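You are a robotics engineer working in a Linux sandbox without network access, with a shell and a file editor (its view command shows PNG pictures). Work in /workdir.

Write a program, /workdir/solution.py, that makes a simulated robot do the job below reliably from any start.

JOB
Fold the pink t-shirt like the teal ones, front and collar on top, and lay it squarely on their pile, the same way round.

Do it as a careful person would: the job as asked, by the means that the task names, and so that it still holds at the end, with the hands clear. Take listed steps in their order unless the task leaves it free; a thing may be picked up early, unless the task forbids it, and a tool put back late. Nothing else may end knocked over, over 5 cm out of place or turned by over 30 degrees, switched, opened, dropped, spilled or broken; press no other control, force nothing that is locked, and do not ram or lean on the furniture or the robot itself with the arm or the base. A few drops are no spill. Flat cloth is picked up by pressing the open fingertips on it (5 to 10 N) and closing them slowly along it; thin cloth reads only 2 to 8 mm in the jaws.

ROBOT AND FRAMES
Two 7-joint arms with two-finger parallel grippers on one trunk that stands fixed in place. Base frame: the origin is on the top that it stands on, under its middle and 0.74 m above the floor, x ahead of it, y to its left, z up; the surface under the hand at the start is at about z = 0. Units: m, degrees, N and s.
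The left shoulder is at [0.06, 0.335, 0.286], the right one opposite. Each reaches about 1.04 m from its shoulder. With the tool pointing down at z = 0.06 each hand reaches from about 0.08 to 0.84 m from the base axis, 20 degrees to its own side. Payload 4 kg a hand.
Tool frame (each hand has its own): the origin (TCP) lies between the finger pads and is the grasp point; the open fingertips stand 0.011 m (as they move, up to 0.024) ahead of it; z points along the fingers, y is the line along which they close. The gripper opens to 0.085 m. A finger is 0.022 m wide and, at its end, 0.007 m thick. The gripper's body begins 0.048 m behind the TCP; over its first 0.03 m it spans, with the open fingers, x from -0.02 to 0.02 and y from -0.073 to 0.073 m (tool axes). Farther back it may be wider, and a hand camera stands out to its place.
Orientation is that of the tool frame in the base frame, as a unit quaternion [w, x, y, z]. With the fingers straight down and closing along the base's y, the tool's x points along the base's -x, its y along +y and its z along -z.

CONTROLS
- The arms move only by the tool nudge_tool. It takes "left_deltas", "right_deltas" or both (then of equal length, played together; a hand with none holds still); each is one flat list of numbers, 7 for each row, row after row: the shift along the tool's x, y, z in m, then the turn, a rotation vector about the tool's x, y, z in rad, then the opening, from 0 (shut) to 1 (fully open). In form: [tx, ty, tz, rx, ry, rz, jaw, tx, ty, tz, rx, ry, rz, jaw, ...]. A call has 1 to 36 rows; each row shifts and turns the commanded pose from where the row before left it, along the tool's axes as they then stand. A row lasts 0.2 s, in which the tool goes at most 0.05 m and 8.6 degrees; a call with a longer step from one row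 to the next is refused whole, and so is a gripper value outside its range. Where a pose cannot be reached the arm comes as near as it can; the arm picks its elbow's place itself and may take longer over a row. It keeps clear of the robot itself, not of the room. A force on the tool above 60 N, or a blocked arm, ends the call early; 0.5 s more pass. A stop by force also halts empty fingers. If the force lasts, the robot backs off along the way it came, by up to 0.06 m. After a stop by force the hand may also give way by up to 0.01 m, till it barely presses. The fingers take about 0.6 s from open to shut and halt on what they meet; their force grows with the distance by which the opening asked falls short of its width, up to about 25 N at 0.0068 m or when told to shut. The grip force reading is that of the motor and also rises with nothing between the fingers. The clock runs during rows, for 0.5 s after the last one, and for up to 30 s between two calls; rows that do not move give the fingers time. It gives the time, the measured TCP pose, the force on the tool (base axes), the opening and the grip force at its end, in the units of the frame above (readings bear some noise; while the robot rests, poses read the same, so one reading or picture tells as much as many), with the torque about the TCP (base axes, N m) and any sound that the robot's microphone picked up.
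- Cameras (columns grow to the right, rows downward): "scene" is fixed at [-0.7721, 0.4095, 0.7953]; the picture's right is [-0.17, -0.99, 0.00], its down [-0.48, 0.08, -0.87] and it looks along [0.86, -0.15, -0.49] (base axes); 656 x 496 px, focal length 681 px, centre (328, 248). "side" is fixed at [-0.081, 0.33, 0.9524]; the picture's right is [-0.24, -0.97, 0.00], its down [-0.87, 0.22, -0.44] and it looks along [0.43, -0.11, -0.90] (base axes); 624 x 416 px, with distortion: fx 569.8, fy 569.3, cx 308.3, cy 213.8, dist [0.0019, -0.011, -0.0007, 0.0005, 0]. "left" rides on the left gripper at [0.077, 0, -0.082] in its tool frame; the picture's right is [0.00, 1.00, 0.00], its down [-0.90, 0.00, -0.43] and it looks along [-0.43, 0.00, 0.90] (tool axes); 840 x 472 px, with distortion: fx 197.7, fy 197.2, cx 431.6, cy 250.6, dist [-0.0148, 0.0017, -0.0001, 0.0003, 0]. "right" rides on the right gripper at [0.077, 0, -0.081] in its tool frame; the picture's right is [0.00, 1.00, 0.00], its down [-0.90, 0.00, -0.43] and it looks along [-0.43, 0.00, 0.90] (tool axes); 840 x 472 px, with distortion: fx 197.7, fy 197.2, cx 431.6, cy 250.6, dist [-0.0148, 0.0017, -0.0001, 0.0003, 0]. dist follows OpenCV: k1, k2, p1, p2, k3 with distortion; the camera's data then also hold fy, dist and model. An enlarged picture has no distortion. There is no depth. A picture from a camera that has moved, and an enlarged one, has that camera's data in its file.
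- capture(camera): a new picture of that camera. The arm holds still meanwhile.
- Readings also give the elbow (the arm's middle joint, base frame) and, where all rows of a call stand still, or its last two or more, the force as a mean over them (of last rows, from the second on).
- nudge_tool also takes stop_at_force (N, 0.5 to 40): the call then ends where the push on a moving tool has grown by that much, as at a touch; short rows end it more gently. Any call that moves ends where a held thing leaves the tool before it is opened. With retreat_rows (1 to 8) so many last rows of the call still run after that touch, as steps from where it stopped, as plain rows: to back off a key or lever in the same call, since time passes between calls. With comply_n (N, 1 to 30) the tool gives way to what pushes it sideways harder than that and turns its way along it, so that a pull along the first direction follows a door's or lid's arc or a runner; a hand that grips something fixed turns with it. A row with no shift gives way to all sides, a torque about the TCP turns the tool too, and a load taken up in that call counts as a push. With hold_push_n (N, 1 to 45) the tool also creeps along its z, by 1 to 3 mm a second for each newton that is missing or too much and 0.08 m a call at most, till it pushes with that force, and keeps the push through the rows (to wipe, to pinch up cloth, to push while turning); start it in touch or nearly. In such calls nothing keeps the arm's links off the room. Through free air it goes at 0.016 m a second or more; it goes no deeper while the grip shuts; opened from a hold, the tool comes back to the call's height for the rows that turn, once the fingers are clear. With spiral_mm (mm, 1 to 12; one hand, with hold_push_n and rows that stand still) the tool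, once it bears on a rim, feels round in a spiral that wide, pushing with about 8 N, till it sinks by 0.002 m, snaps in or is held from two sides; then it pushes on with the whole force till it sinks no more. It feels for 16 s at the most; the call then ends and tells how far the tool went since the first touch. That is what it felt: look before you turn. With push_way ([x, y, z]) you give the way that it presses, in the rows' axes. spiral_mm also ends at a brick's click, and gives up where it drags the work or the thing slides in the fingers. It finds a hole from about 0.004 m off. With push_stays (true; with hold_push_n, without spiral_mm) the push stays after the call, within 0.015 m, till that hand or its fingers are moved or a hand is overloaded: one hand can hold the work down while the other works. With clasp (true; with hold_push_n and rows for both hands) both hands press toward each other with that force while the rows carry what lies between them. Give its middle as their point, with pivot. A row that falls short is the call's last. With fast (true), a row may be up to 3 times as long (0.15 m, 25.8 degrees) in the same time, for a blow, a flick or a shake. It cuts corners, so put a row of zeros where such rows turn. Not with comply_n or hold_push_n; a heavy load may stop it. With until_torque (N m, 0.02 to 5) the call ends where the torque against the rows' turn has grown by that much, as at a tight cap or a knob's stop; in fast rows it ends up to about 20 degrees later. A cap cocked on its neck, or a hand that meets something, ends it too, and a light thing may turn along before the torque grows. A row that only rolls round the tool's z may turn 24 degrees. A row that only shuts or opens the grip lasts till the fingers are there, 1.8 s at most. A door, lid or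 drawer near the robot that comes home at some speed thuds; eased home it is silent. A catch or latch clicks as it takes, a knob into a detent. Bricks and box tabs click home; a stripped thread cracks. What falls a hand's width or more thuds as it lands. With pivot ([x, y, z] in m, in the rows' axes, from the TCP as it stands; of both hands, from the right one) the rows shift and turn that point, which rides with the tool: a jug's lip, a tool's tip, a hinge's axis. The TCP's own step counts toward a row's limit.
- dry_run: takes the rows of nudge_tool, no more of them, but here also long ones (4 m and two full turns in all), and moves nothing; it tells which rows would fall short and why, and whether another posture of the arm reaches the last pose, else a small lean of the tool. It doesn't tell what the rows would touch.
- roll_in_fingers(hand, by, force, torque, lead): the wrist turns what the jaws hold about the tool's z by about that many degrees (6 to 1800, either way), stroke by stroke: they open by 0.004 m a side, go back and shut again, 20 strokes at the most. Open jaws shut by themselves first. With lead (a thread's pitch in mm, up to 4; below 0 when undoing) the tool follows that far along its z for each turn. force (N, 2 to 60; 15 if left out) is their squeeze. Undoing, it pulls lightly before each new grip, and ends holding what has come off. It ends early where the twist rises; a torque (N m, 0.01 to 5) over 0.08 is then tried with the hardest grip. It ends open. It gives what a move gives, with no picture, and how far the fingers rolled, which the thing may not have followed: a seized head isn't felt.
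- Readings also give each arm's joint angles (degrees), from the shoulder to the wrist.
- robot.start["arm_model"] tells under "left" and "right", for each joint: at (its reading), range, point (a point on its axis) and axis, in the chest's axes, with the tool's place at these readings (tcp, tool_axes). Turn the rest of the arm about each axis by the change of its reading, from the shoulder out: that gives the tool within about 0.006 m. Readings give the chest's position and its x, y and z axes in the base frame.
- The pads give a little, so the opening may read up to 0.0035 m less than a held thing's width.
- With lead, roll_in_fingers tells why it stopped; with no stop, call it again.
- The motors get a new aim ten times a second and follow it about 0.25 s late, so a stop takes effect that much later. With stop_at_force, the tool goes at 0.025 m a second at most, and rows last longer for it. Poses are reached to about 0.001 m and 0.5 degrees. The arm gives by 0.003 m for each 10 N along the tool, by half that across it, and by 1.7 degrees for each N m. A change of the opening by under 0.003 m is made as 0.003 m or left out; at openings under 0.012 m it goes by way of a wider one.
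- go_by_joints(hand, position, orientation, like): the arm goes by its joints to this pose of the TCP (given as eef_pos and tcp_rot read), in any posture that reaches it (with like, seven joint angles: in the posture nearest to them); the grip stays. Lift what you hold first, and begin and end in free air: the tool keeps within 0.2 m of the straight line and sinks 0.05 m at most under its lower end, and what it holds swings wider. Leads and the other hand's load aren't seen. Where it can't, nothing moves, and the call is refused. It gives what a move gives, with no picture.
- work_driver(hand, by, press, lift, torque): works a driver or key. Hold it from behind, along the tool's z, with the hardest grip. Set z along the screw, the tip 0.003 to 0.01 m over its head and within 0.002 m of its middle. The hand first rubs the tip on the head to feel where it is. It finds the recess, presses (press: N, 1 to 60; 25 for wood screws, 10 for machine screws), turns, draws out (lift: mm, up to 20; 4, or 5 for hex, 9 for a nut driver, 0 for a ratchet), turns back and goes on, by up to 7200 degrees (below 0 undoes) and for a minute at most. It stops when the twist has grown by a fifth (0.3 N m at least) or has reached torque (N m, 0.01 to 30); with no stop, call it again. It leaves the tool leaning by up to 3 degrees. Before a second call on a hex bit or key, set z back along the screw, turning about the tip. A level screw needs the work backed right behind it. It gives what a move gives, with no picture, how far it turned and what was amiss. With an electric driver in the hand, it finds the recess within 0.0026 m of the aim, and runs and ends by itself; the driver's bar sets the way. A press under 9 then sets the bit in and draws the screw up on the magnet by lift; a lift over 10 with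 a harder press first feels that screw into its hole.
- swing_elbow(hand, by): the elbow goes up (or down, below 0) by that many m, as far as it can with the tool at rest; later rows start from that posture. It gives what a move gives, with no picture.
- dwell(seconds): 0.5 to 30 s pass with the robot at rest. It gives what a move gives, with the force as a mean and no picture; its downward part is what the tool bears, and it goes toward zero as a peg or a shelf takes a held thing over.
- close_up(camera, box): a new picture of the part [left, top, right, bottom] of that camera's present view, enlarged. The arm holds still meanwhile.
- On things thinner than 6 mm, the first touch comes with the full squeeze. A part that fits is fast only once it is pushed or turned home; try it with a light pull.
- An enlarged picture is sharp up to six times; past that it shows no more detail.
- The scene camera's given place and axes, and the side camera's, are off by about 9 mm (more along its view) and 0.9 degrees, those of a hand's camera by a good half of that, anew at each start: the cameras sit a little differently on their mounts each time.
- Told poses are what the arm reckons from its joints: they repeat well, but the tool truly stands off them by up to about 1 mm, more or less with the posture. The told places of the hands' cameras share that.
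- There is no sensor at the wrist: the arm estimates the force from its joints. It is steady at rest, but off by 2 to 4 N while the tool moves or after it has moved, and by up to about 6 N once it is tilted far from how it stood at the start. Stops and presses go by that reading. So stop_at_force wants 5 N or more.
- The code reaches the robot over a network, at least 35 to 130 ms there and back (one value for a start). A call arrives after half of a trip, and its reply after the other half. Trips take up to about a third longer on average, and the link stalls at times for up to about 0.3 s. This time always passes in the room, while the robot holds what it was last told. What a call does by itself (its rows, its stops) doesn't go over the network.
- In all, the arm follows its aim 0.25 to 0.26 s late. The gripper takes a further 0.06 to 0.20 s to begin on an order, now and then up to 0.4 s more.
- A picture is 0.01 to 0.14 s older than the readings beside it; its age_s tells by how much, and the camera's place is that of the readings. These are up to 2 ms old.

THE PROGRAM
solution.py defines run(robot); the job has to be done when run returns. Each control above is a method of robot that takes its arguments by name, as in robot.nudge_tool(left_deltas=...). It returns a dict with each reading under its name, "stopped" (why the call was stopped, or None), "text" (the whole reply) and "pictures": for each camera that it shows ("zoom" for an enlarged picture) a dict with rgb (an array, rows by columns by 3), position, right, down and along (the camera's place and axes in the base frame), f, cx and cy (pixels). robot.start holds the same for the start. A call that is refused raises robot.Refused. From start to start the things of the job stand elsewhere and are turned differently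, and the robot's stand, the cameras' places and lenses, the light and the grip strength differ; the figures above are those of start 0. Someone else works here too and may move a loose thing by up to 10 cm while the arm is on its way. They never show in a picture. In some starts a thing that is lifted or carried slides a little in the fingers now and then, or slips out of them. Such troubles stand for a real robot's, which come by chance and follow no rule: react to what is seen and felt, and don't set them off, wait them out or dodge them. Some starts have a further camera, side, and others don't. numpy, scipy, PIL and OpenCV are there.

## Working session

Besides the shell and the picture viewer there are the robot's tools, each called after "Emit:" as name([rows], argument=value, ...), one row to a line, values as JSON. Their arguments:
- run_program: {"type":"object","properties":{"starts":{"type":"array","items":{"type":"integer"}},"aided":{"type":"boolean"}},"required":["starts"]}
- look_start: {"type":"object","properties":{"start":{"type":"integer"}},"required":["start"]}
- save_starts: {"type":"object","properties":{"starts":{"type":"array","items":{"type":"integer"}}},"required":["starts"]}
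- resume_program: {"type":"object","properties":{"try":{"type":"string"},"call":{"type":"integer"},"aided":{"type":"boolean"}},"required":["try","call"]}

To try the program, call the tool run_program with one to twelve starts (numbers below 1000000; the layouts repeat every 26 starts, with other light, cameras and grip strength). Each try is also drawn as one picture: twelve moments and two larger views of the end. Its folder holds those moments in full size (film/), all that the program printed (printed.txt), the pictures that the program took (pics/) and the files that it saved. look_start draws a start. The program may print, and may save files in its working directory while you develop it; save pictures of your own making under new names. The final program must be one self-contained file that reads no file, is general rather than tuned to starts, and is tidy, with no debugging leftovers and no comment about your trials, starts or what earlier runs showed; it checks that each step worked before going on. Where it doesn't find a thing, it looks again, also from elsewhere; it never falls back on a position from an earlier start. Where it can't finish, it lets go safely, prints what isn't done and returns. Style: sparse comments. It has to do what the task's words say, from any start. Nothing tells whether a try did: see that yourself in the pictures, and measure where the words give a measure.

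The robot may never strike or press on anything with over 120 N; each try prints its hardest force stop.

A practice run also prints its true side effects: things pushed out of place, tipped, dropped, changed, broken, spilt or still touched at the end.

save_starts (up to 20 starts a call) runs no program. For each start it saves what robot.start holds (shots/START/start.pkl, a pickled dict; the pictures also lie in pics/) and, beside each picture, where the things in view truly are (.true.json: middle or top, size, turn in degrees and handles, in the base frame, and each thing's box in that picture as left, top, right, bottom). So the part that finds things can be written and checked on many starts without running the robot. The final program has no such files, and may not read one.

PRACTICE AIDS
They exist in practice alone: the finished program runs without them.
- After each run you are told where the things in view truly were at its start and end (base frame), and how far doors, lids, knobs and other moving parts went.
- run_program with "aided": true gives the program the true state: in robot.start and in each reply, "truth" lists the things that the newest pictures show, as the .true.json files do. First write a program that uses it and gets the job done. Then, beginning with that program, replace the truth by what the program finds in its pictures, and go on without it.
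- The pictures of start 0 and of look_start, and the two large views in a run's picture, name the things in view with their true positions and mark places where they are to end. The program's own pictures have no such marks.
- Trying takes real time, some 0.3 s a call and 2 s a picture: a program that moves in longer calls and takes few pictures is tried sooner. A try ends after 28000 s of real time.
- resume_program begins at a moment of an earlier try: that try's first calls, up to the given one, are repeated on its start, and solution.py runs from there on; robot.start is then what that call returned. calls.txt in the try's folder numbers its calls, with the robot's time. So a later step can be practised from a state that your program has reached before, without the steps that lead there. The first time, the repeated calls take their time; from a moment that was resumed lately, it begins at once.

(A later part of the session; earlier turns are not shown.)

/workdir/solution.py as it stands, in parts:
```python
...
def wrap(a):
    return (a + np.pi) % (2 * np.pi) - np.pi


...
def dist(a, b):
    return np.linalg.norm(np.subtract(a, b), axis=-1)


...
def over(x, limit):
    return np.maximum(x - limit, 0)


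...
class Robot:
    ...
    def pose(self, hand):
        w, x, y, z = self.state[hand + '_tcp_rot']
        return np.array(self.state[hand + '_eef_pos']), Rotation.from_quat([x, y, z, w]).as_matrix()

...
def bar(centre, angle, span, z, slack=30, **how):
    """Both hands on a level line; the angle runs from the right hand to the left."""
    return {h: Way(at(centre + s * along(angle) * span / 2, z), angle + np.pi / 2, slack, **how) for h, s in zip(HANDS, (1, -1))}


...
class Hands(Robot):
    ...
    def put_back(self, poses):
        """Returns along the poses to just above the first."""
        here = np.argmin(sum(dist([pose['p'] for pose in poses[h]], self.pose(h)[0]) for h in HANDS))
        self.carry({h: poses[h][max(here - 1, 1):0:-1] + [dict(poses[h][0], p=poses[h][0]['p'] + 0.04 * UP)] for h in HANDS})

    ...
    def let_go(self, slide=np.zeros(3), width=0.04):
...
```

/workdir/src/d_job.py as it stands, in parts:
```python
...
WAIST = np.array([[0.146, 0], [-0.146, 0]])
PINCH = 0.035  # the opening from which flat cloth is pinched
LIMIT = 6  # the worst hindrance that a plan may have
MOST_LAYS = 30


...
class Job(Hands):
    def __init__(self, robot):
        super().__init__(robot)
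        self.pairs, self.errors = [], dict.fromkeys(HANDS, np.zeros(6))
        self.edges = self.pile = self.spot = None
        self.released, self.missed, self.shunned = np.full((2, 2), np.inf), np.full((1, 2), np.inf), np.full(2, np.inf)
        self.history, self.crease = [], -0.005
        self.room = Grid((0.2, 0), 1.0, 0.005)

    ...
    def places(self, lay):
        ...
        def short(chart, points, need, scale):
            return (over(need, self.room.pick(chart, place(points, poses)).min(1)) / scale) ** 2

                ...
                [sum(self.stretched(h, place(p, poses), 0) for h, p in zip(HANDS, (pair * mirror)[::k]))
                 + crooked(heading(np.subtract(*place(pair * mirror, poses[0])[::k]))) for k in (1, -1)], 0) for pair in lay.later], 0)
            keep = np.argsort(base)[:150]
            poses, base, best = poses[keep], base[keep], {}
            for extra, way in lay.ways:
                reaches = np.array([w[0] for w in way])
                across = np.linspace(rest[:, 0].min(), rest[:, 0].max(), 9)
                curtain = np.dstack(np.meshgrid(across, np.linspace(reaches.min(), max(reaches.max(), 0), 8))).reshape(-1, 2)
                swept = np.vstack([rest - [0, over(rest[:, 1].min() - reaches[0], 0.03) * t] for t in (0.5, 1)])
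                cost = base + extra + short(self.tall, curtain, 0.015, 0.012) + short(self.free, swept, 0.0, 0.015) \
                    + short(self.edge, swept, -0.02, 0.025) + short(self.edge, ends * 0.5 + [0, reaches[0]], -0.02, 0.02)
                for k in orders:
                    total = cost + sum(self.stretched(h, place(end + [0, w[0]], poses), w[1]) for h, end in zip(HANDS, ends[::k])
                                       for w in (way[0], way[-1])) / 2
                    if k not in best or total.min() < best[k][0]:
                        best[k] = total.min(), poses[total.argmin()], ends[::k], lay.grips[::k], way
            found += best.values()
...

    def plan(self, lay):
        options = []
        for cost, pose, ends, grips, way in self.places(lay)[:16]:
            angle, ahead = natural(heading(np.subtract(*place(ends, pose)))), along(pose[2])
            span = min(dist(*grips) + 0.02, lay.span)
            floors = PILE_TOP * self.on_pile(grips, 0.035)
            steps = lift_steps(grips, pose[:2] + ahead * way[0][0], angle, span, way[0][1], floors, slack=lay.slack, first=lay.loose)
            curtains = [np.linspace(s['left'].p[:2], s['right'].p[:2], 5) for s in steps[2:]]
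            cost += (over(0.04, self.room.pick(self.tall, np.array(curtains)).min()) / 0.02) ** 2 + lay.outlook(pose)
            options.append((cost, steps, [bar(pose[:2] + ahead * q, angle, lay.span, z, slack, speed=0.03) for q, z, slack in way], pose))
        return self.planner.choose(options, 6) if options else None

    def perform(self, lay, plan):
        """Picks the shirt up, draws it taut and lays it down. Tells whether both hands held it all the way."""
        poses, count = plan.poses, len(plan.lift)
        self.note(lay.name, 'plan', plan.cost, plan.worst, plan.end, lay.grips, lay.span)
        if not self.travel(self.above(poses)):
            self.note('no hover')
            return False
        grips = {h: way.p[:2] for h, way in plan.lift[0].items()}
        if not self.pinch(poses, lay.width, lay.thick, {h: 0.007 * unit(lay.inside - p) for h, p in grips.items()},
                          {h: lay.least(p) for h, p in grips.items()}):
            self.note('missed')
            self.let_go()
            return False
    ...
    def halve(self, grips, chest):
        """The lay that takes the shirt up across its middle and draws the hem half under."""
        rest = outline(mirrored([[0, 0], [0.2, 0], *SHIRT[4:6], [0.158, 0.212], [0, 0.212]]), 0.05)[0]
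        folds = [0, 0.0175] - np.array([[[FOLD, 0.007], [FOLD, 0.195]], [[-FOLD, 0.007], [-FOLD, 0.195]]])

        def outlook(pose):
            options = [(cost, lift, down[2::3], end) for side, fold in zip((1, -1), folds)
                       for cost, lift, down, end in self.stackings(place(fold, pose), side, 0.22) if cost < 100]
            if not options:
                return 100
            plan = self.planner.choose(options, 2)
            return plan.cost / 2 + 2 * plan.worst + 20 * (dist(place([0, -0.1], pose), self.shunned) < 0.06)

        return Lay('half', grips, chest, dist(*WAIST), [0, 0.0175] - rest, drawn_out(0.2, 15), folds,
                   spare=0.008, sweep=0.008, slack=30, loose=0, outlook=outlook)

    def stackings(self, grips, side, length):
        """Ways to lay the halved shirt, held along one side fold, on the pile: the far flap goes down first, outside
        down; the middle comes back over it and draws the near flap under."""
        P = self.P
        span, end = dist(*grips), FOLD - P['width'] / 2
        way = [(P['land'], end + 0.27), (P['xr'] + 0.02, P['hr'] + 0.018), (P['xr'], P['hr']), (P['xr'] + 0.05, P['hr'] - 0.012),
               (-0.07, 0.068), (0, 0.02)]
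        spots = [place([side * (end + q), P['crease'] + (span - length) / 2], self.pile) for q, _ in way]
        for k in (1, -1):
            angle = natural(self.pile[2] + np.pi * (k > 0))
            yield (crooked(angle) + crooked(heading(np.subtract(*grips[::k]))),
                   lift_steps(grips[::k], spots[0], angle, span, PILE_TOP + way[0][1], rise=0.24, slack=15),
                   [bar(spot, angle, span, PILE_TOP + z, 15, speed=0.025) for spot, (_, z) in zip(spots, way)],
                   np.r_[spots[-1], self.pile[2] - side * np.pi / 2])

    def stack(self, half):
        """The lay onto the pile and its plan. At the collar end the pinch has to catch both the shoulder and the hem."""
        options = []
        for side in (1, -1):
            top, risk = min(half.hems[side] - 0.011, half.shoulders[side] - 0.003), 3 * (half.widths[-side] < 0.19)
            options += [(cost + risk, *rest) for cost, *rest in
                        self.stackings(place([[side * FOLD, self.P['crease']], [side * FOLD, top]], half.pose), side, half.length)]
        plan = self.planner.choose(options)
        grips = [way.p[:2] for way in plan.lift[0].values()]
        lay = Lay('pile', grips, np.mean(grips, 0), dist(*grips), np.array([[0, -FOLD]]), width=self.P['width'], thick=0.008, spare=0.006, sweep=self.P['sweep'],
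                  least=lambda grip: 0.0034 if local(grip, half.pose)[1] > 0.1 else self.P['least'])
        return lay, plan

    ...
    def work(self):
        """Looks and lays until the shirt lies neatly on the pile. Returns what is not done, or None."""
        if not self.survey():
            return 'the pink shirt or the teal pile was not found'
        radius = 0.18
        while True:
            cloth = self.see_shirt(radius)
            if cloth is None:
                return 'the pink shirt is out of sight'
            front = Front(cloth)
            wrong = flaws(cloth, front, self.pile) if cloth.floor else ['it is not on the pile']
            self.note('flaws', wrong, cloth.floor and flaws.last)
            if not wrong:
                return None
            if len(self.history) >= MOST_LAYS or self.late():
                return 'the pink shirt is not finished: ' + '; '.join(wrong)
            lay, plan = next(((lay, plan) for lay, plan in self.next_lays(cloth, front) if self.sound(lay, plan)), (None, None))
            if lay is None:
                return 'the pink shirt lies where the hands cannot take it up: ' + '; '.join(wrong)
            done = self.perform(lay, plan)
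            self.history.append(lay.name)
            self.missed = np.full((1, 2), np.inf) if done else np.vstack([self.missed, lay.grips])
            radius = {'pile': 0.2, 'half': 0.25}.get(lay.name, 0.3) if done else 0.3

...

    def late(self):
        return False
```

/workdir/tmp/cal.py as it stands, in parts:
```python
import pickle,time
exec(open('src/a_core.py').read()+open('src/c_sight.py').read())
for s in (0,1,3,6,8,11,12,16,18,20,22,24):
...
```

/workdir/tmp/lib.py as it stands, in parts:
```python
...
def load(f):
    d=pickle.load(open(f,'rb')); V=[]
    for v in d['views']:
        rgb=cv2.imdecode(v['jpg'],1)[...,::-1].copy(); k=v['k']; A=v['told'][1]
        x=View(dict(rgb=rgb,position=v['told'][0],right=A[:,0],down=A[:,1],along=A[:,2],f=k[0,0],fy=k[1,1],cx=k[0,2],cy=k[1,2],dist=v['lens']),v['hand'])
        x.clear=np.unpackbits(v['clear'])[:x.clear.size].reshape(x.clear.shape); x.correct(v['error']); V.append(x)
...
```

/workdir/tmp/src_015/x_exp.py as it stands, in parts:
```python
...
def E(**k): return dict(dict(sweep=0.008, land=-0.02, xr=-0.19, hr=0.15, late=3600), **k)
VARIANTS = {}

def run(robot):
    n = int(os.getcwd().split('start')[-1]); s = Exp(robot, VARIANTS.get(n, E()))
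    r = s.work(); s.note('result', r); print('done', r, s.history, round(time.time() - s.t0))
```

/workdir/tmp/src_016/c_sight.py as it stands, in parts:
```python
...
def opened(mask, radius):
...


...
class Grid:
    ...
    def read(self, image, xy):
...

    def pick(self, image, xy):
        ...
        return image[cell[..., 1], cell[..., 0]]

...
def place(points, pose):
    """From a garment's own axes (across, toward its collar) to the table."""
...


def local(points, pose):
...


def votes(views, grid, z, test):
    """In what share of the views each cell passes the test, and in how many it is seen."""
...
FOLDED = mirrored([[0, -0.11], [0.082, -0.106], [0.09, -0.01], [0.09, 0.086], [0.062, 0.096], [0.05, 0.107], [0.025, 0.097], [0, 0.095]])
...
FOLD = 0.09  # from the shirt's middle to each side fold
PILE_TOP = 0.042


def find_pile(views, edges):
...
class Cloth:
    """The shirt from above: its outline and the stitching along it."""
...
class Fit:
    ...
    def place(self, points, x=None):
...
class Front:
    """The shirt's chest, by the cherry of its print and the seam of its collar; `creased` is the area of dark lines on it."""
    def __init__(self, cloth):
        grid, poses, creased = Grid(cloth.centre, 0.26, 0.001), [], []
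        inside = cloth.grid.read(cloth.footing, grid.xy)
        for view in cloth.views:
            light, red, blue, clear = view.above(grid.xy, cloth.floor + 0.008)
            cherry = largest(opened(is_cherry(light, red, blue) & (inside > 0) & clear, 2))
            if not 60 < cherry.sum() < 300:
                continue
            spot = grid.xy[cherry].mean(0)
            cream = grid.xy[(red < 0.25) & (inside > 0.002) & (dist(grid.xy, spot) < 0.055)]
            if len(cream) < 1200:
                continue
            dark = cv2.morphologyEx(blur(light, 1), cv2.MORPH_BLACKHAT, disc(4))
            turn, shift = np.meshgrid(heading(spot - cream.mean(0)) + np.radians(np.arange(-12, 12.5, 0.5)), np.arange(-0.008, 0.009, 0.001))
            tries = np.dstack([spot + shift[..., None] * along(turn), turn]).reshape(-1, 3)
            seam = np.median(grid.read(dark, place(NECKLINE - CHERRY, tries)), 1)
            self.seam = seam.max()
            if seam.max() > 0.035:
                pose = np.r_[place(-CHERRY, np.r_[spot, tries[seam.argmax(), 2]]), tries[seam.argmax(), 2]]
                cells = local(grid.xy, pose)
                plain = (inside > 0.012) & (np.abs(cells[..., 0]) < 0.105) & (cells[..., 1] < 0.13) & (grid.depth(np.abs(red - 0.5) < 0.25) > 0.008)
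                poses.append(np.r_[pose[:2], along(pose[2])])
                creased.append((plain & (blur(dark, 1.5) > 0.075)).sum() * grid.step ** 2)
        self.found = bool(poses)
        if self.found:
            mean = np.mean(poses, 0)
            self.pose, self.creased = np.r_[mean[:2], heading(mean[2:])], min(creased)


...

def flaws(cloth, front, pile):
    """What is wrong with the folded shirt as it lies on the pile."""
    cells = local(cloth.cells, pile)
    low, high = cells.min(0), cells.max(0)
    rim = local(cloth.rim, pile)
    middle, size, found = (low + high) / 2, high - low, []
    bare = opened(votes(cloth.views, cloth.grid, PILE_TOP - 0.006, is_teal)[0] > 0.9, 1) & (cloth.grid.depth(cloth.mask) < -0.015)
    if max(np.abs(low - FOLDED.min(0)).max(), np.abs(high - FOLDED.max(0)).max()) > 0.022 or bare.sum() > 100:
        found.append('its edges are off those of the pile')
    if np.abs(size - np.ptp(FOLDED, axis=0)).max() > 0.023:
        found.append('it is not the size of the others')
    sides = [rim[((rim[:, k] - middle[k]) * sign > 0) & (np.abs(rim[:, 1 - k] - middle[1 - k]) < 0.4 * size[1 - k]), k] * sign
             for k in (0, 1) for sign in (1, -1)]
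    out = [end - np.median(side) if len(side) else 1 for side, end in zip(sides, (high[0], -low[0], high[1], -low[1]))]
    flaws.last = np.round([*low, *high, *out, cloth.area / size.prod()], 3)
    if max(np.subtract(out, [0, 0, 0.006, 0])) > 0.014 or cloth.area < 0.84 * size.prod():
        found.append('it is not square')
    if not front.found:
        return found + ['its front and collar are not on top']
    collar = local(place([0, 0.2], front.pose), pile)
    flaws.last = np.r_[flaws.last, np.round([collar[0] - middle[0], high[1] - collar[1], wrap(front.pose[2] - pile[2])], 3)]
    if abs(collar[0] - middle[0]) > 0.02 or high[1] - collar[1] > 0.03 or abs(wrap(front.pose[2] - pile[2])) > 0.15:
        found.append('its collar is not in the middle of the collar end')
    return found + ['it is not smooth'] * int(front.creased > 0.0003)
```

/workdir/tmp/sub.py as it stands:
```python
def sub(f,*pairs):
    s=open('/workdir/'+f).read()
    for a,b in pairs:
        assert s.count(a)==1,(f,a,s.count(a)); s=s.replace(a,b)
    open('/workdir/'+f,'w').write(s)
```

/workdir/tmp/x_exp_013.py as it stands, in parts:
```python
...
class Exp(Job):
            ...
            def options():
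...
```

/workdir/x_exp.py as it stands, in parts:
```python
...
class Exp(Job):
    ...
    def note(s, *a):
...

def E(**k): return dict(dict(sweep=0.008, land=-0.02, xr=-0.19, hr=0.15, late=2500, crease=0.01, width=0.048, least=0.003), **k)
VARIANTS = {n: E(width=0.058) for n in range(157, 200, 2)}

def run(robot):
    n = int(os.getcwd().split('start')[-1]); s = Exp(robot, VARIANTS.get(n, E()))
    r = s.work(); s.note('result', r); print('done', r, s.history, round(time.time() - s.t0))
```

```bash
cd /workdir; cp -r src tmp/src_017; python3 - <<'E'
exec(open('/workdir/tmp/sub.py').read())
s=open('src/c_sight.py').read()
s=s[:s.index('def flaws(')]+'''def flaws(cloth, front, pile, leeway):
    """What is wrong with the folded shirt as it lies on the pile, with this share of each tolerance allowed."""
    grid, cells, rim = cloth.grid, local(cloth.cells, pile), local(cloth.rim, pile)
    low, high, depth = cells.min(0), cells.max(0), grid.depth(cloth.mask)
    middle, size = (low + high) / 2, high - low
    bare = opened(votes(cloth.views, grid, PILE_TOP - 0.006, is_teal)[0] > 0.9, 1) & (depth < -0.015)
    sides = [rim[((rim[:, k] - middle[k]) * sign > 0) & (np.abs(rim[:, 1 - k] - middle[1 - k]) < 0.4 * size[1 - k]), k] * sign
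             for k in (0, 1) for sign in (1, -1)]
    ends = high[0], -low[0], high[1] - 0.006, -low[1]
    misses = {'its edges are off those of the pile': max((np.abs(middle) + np.abs(size - PILE_SIZE) / 2).max() / 0.024, bare.sum() / 150),
              'it is not the size of the others': np.abs(size - PILE_SIZE).max() / 0.024,
              'a part sticks out': max(end - np.median(side) if len(side) else 1 for side, end in zip(sides, ends)) / 0.015,
              'it is not square': max((1 - cloth.area / size.prod()) / 0.18, -grid.read(depth, place(FOLDED, pile)).min() / 0.03),
              'its front and collar are not on top': 2 * (not front.found)}
    if front.found:
        collar = local(place([0, 0.2], front.pose), pile)
        misses['its collar is not in the middle of the collar end'] = max(
            abs(collar[0] - middle[0]) / 0.024, (high[1] - collar[1]) / 0.035, abs(wrap(front.pose[2] - pile[2])) / 0.17)
        misses['it is not smooth'] = front.creased / 0.0002
    flaws.last = np.round([*low, *high, *misses.values()], 3)
    return [words for words, miss in misses.items() if miss > leeway]
'''
s=s.replace("PILE_TOP = 0.042\n","PILE_TOP = 0.042\nPILE_SIZE = np.array([0.189, 0.229])\n")
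s=s.replace("            self.seam = seam.max()\n","")
open('src/c_sight.py','w').write(s)
sub('src/d_job.py',
("""PINCH = 0.035  # the opening from which flat cloth is pinched
""","""PINCH = 0.035  # the opening from which flat cloth is pinched
WIDE_PINCH = 0.05  # the opening that gathers both halves of the halved shirt
INSET = 0.01  # how far inside its crease the halved shirt is held
"""),
("MOST_LAYS = 30","MOST_LAYS = 34"),
("""        P = self.P
        span, end = dist(*grips), FOLD - P['width'] / 2
        way = [(P['land'], end + 0.27), (P['xr'] + 0.02, P['hr'] + 0.018), (P['xr'], P['hr']), (P['xr'] + 0.05, P['hr'] - 0.012),
               (-0.07, 0.068), (0, 0.02)]
        spots = [place([side * (end + q), P['crease'] + (span - length) / 2], self.pile) for q, _ in way]
""","""        span = dist(*grips)
        way = [(0.049, 0.337), (-0.101, 0.168), (-0.121, 0.15), (-0.071, 0.138), (-0.001, 0.068), (0.069, 0.02)]
        spots = [place([side * across, INSET + 0.002 + (span - length) / 2], self.pile) for across, _ in way]
"""),
("[side * FOLD, self.P['crease']]","[side * FOLD, INSET]"),
("""width=self.P['width'], thick=0.008, spare=0.006, sweep=self.P['sweep'],
                  least=lambda grip: 0.0034 if local(grip, half.pose)[1] > 0.1 else self.P['least'])""",
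"""width=WIDE_PINCH, thick=0.008, spare=0.006,
                  sweep=0.008, least=lambda grip: 0.0034 if local(grip, half.pose)[1] > 0.1 else 0.003)"""),
("[[[FOLD, 0.007], [FOLD, 0.195]], [[-FOLD, 0.007], [-FOLD, 0.195]]])","[[[FOLD, INSET], [FOLD, 0.193]], [[-FOLD, INSET], [-FOLD, 0.193]]])"),
("""                swept = np.vstack(""","""                between = np.linspace(ends + [0, reaches[0]], ends, 14)
                between = np.linspace(between[:, 0], between[:, 1], 7).reshape(-1, 2)
                swept = np.vstack("""),
("""                cost = base + extra + short(self.tall, curtain, 0.015, 0.012) + short(self.free, swept, 0.0, 0.015) \\
                    + short(self.edge, swept, -0.02, 0.025) + short(self.edge, ends * 0.5 + [0, reaches[0]], -0.02, 0.02)
""","""                cost = (base + extra + short(self.tall, curtain, 0.015, 0.012) + short(self.tall, between, -0.005, 0.002)
                        + short(self.free, swept, 0.0, 0.015) + short(self.edge, swept, -0.02, 0.025)
                        + short(self.edge, ends * 0.5 + [0, reaches[0]], -0.02, 0.02))
"""),
("""            curtains = [np.linspace(s['left'].p[:2], s['right'].p[:2], 5) for s in steps[2:]]
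            cost += (over(0.04, self.room.pick(self.tall, np.array(curtains)).min()) / 0.02) ** 2 + lay.outlook(pose)
            options.append((cost, steps, [bar(pose[:2] + ahead * q, angle, lay.span, z, slack, speed=0.03) for q, z, slack in way], pose))
""","""            down = [bar(pose[:2] + ahead * q, angle, lay.span, z, slack, speed=0.03) for q, z, slack in way]
            if self.snag(steps + down) < 0.025:
                options.append((cost + (over(self.snag(steps[2:]), -0.04) / 0.02) ** 2 + lay.outlook(pose), steps, down, pose))
"""),
("""    def plan(self, lay):
""","""    def snag(self, steps):
        \"\"\"How deep what stands tall reaches into the cloth between the hands along these steps.\"\"\"
        bars = np.array([np.linspace(step['left'].p[:2], step['right'].p[:2], 9) for step in steps])
        return -self.room.pick(self.tall, np.linspace(bars[:-1], bars[1:], 6)).min()

    def plan(self, lay):
"""),
("""            wrong = flaws(cloth, front, self.pile) if cloth.floor else ['it is not on the pile']
""","""            leeway = min(1, 0.625 + 0.125 * self.history.count('pile'))
            wrong = flaws(cloth, front, self.pile, leeway) if cloth.floor else ['it is not on the pile']
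"""),
("""            if len(self.history) >= MOST_LAYS or self.late():
""","""            if len(self.history) >= MOST_LAYS - 10 * (self.history[-1:] == ['pile']) or self.late():
"""),
("""        self.history, self.crease = [], -0.005
""","""        self.history, self.crease, self.path = [], -0.005, None
"""),
("""        poses, count = plan.poses, len(plan.lift)
        self.note(lay.name""","""        poses, count = plan.poses, len(plan.lift)
        self.path = poses
        self.note(lay.name"""),
)
s=open('src/d_job.py').read()
s=s.replace("""    def late(self):
        return False
""","""    def give_up(self):
        if 0 in self.jaw.values():
            self.put_back(self.path)
            self.let_go()

    def late(self):
        return False
""")
open('src/d_job.py','w').write(s)
open('src/e_run.py','w').write('''

def run(robot):
    job = Job(robot)
    try:
        undone = job.work()
    except (robot.Refused, ValueError, IndexError) as error:
        undone = f'the work on the pink shirt was broken off: {error}'
        job.give_up()
    print(f'Not done: {undone}.' if undone else 'The pink shirt lies folded on the teal pile.')
''')
sub('x_exp.py',("def E(**k): return dict(dict(sweep=0.008, land=-0.02, xr=-0.19, hr=0.15, late=2500, crease=0.01, width=0.048, least=0.003), **k)","def E(**k): return dict(dict(late=5500, redo=1), **k)"),
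("VARIANTS = {n: E(width=0.058) for n in range(157, 200, 2)}","""VARIANTS = {}
_flaws = flaws
def flaws(cloth, front, pile, leeway):
    w = _flaws(cloth, front, pile, leeway)
    return w + ['forced'] * int(bool(JOB[0].P['redo']) and JOB[0].history.count('pile') == 1 and not os.environ.get('NOREDO'))
JOB = []"""),
("s = Exp(robot, VARIANTS.get(n, E()))","s = Exp(robot, VARIANTS.get(n, E())); JOB[:] = [s]"))
E
sed -i 's/flaws(c2,fr,e\[.pile.\])/flaws(c2,fr,e["pile"],.75)/' tmp/an1.py
cat > tmp/d2.py <<'E'
exec(open('/workdir/tmp/lib.py').read())
np.set_printoptions(suppress=True,linewidth=200)
for f in sorted(glob.glob(f'/workdir/runs/{sys.argv[1]}_start*/k*_pile.pkl')):
    d=load(f); c=Cloth(d['V'],d['spot'],d['edges'],PILE_TOP+0.012); fr=Front(c); p=d['pile']; w=flaws(c,fr,p,.75); L=flaws.last
    print(f[14:26],f[-12:-9],L[:4],L[4:].round(2),w)
E
python3 tmp/d2.py '01[5-7]'; cat src/[a-d]_*.py x_exp.py > solution.py; NOREDO=1 bash mock/all.sh
```

```text
015_start104 k11 [-0.084 -0.124  0.101  0.109] [0.45 0.2  0.2  0.53 0.   0.67 0.  ] []
015_start107 k08 [-0.087 -0.112  0.095  0.111] [0.3  0.27 0.21 0.45 0.   0.57 0.  ] []
015_start110 k08 [-0.093 -0.112  0.094  0.116] [0.09 0.08 0.28 0.54 0.   0.49 0.  ] []
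015_start112 k09 [-0.088 -0.115  0.091  0.11 ] [0.29 0.42 0.19 0.35 0.   0.41 0.  ] []
015_start116 k08 [-0.091 -0.114  0.091  0.114] [0.14 0.27 0.24 0.45 0.   0.5  0.  ] []
015_start117 k08 [-0.094 -0.109  0.089  0.112] [0.24 0.34 0.17 0.65 0.   0.55 0.  ] []
015_start119 k08 [-0.095 -0.115  0.091  0.107] [0.32 0.3  0.29 0.37 0.   0.48 0.  ] []
015_start122 k08 [-0.092 -0.116  0.1    0.11 ] [0.24 0.14 0.43 0.52 0.   0.98 0.  ] ['its collar is not in the middle of the collar end']
015_start122 k20 [-0.091 -0.125  0.099  0.116] [0.43 0.48 0.41 0.67 0.   0.47 0.02] []
015_start124 k12 [-0.094 -0.128  0.09   0.109] [0.58 0.33 0.52 0.8  0.   0.66 0.02] ['it is not square']
015_start125 k08 [-0.086 -0.119  0.094  0.108] [0.36 0.36 0.27 0.52 0.   0.51 0.  ] []
015_start126 k15 [-0.092 -0.141  0.091  0.105] [1.1  0.69 1.09 0.91 0.   0.84 0.03] ['its edges are off those of the pile', 'a part sticks out', 'it is not square', 'its collar is not in the middle of the collar end']
015_start129 k08 [-0.09  -0.116  0.097  0.113] [0.18 0.09 0.41 0.67 0.   0.45 0.  ] []
016_start130 k08 [-0.093 -0.125  0.088  0.11 ] [0.45 0.31 0.29 0.47 0.   0.25 0.  ] []
016_start133 k09 [-0.096 -0.12   0.092  0.104] [0.42 0.2  0.36 0.49 0.   0.11 0.  ] []
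016_start136 k08 [-0.092 -0.118  0.093  0.112] [0.15 0.16 0.39 0.45 0.   0.34 0.  ] []
016_start138 k11 [-0.094 -0.177  0.092  0.097] [2.59 1.85 1.44 1.21 0.   0.91 1.45] ['its edges are off those of the pile', 'it is not the size of the others', 'a part sticks out', 'it is not square', 'its collar is not in the middle of the collar end', 'it is not smooth']
016_start140 k08 [-0.085 -0.119  0.103  0.108] [0.38 0.05 0.47 0.61 0.   0.37 0.  ] []
016_start141 k08 [-0.082 -0.16   0.111  0.093] [1.88 0.99 1.27 1.16 0.   0.7  1.24] ['its edges are off those of the pile', 'it is not the size of the others', 'a part sticks out', 'it is not square', 'it is not smooth']
016_start142 k08 [-0.084 -0.154  0.105  0.106] [1.63 1.26 0.95 0.9  0.   0.4  0.29] ['its edges are off those of the pile', 'it is not the size of the others', 'a part sticks out', 'it is not square']
016_start142 k09 [-0.082 -0.151  0.104  0.106] [1.52 1.18 0.85 0.82 0.   0.37 0.18] ['its edges are off those of the pile', 'it is not the size of the others', 'a part sticks out', 'it is not square']
016_start146 k08 [-0.086 -0.13   0.094  0.111] [0.64 0.5  0.73 0.68 0.   0.3  0.11] []
016_start148 k08 [-0.09  -0.122  0.098  0.104] [0.45 0.14 0.26 0.48 0.   0.13 0.  ] []
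016_start150 k10 [-0.087 -0.112  0.088  0.11 ] [0.31 0.57 0.42 0.96 0.   0.32 0.  ] ['it is not square']
016_start152 k14 [-0.092 -0.115  0.101  0.106] [0.34 0.31 0.24 0.44 0.   0.43 0.  ] []
016_start155 k08 [-0.094 -0.167  0.093  0.123] [2.19 2.54 1.18 0.98 0.   0.67 0.22] ['its edges are off those of the pile', 'it is not the size of the others', 'a part sticks out', 'it is not square']
016_start155 k09 [-0.093 -0.167  0.094  0.12 ] [2.18 2.41 1.2  0.94 0.   0.6  0.26] ['its edges are off those of the pile', 'it is not the size of the others', 'a part sticks out', 'it is not square']
017_start157 k08 [-0.105 -0.109  0.089  0.117] [0.45 0.23 0.29 0.48 0.   0.52 0.  ] []
017_start158 k10 [-0.089 -0.113  0.097  0.11 ] [0.23 0.24 0.62 0.65 0.   0.41 0.  ] []
017_start160 k08 [-0.097 -0.119  0.092  0.111] [0.19 0.03 0.37 0.44 0.   0.33 0.  ] []
017_start161 k09 [-0.103 -0.115  0.09   0.105] [0.39 0.37 0.22 0.37 0.   0.36 0.  ] []
017_start163 k08 [-0.083 -0.112  0.106  0.117] [0.5  0.   0.44 0.46 0.   0.47 0.  ] []
017_start165 k08 [-0.105 -0.112  0.091  0.117] [0.42 0.28 0.36 0.46 0.   0.45 0.  ] []
017_start168 k08 [-0.098 -0.122  0.09   0.11 ] [0.3  0.12 0.4  0.46 0.   0.55 0.  ] []
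017_start170 k08 [-0.097 -0.113  0.091  0.112] [0.14 0.16 0.27 0.38 0.   0.5  0.  ] []
017_start178 k08 [-0.104 -0.117  0.094  0.107] [0.41 0.37 0.39 0.63 0.   0.22 0.66] []
017_start181 k08 [-0.102 -0.117  0.095  0.113] [0.32 0.35 0.3  0.51 0.   0.55 0.  ] []
0 robot 179 real 19 ends:22/2.9 hem:20/0.0 half:15/0.6 pile:6/1.1 (result None |)
2 robot 161 real 19 ends:9/0.0 hem:10/0.1 half:7/0.0 pile:9/0.0 (result None |)
4 robot 161 real 19 ends:9/0.0 hem:9/0.1 half:8/0.0 pile:8/0.0 (result None |)
6 robot 164 real 23 ends:21/0.8 hem:33/1.0 half:13/0.3 pile:10/1.4 (result None |)
8 robot 171 real 26 ends:22/3.3 hem:38/0.2 half:12/0.8 pile:6/0.1 (result None |)
10 robot 181 real 23 ends:14/0.1 hem:26/0.1 half:9/0.0 pile:7/0.0 (result None |)
12 robot 162 real 21 ends:16/0.5 hem:9/0.0 half:7/0.0 pile:9/0.2 (result None |)
14 robot 172 real 20 ends:11/0.0 hem:19/0.1 half:8/0.1 pile:11/0.5 (result None |)
16 robot 172 real 20 ends:14/0.8 hem:21/0.7 half:6/0.0 pile:7/0.0 (result None |)
18 robot 160 real 21 ends:20/2.1 hem:23/0.0 half:10/0.0 pile:8/0.4 (result None |)
20 robot 179 real 25 ends:18/0.3 hem:26/0.0 half:9/0.0 pile:7/0.0 (result None |)
22 robot 163 real 17 ends:17/0.0 hem:32/0.0 half:13/0.2 pile:5/0.4 (result None |)
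24 robot 170 real 17 ends:9/0.0 hem:16/0.1 half:6/0.0 pile:7/0.0 (result None |)
1 robot 168 real 18 ends:11/0.0 hem:27/1.1 half:11/0.1 pile:9/0.1 (result None |)
3 robot 162 real 22 ends:19/0.1 hem:30/0.2 half:13/0.0 pile:8/0.0 (result None |)
5 robot 173 real 20 ends:9/0.0 hem:12/0.1 half:7/0.0 pile:10/0.1 (result None |)
7 robot 168 real 21 ends:10/0.0 hem:11/1.7 half:6/0.0 pile:10/0.6 (result None |)
9 robot 161 real 23 ends:20/0.0 hem:33/0.1 half:11/0.3 pile:7/0.4 (result None |)
11 robot 165 real 17 ends:21/0.1 hem:43/0.0 half:8/0.4 pile:6/0.0 (result None |)
13 robot 171 real 21 ends:9/0.0 hem:12/0.1 half:7/0.0 pile:9/0.2 (result None |)
15 robot 167 real 22 ends:20/0.0 hem:37/0.0 half:11/0.1 pile:5/0.0 (result None |)
17 robot 160 real 18 ends:9/0.0 hem:12/0.1 half:8/0.0 pile:6/0.3 (result None |)
19 robot 167 real 18 ends:10/0.1 hem:13/0.1 half:6/0.0 pile:7/0.0 (result None |)
21 robot 164 real 15 ends:9/0.0 hem:10/0.1 half:7/0.0 pile:6/0.6 (result None |)
23 robot 160 real 17 ends:9/0.0 hem:11/0.1 half:6/0.0 pile:7/0.0 (result None |)
25 robot 174 real 21 ends:16/0.8 hem:14/0.1 half:8/0.0 pile:12/1.2 (result None |)
```

```bash
cd /workdir; ls; wc -l src/*.py x_exp.py solution.py; cat src/[a-d]_*.py x_exp.py | diff - solution.py && echo same
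```

```text
base.py
kin.py
layouts.py
mock
p1.py
p2.py
p3.py
pics
runs
shots
solution.py
src
start0
tmp
x_exp.py
x_look.py
   409 src/a_core.py
   127 src/b_moves.py
   481 src/c_sight.py
   430 src/d_job.py
    10 src/e_run.py
    40 x_exp.py
  1487 solution.py
  2984 total
same
```

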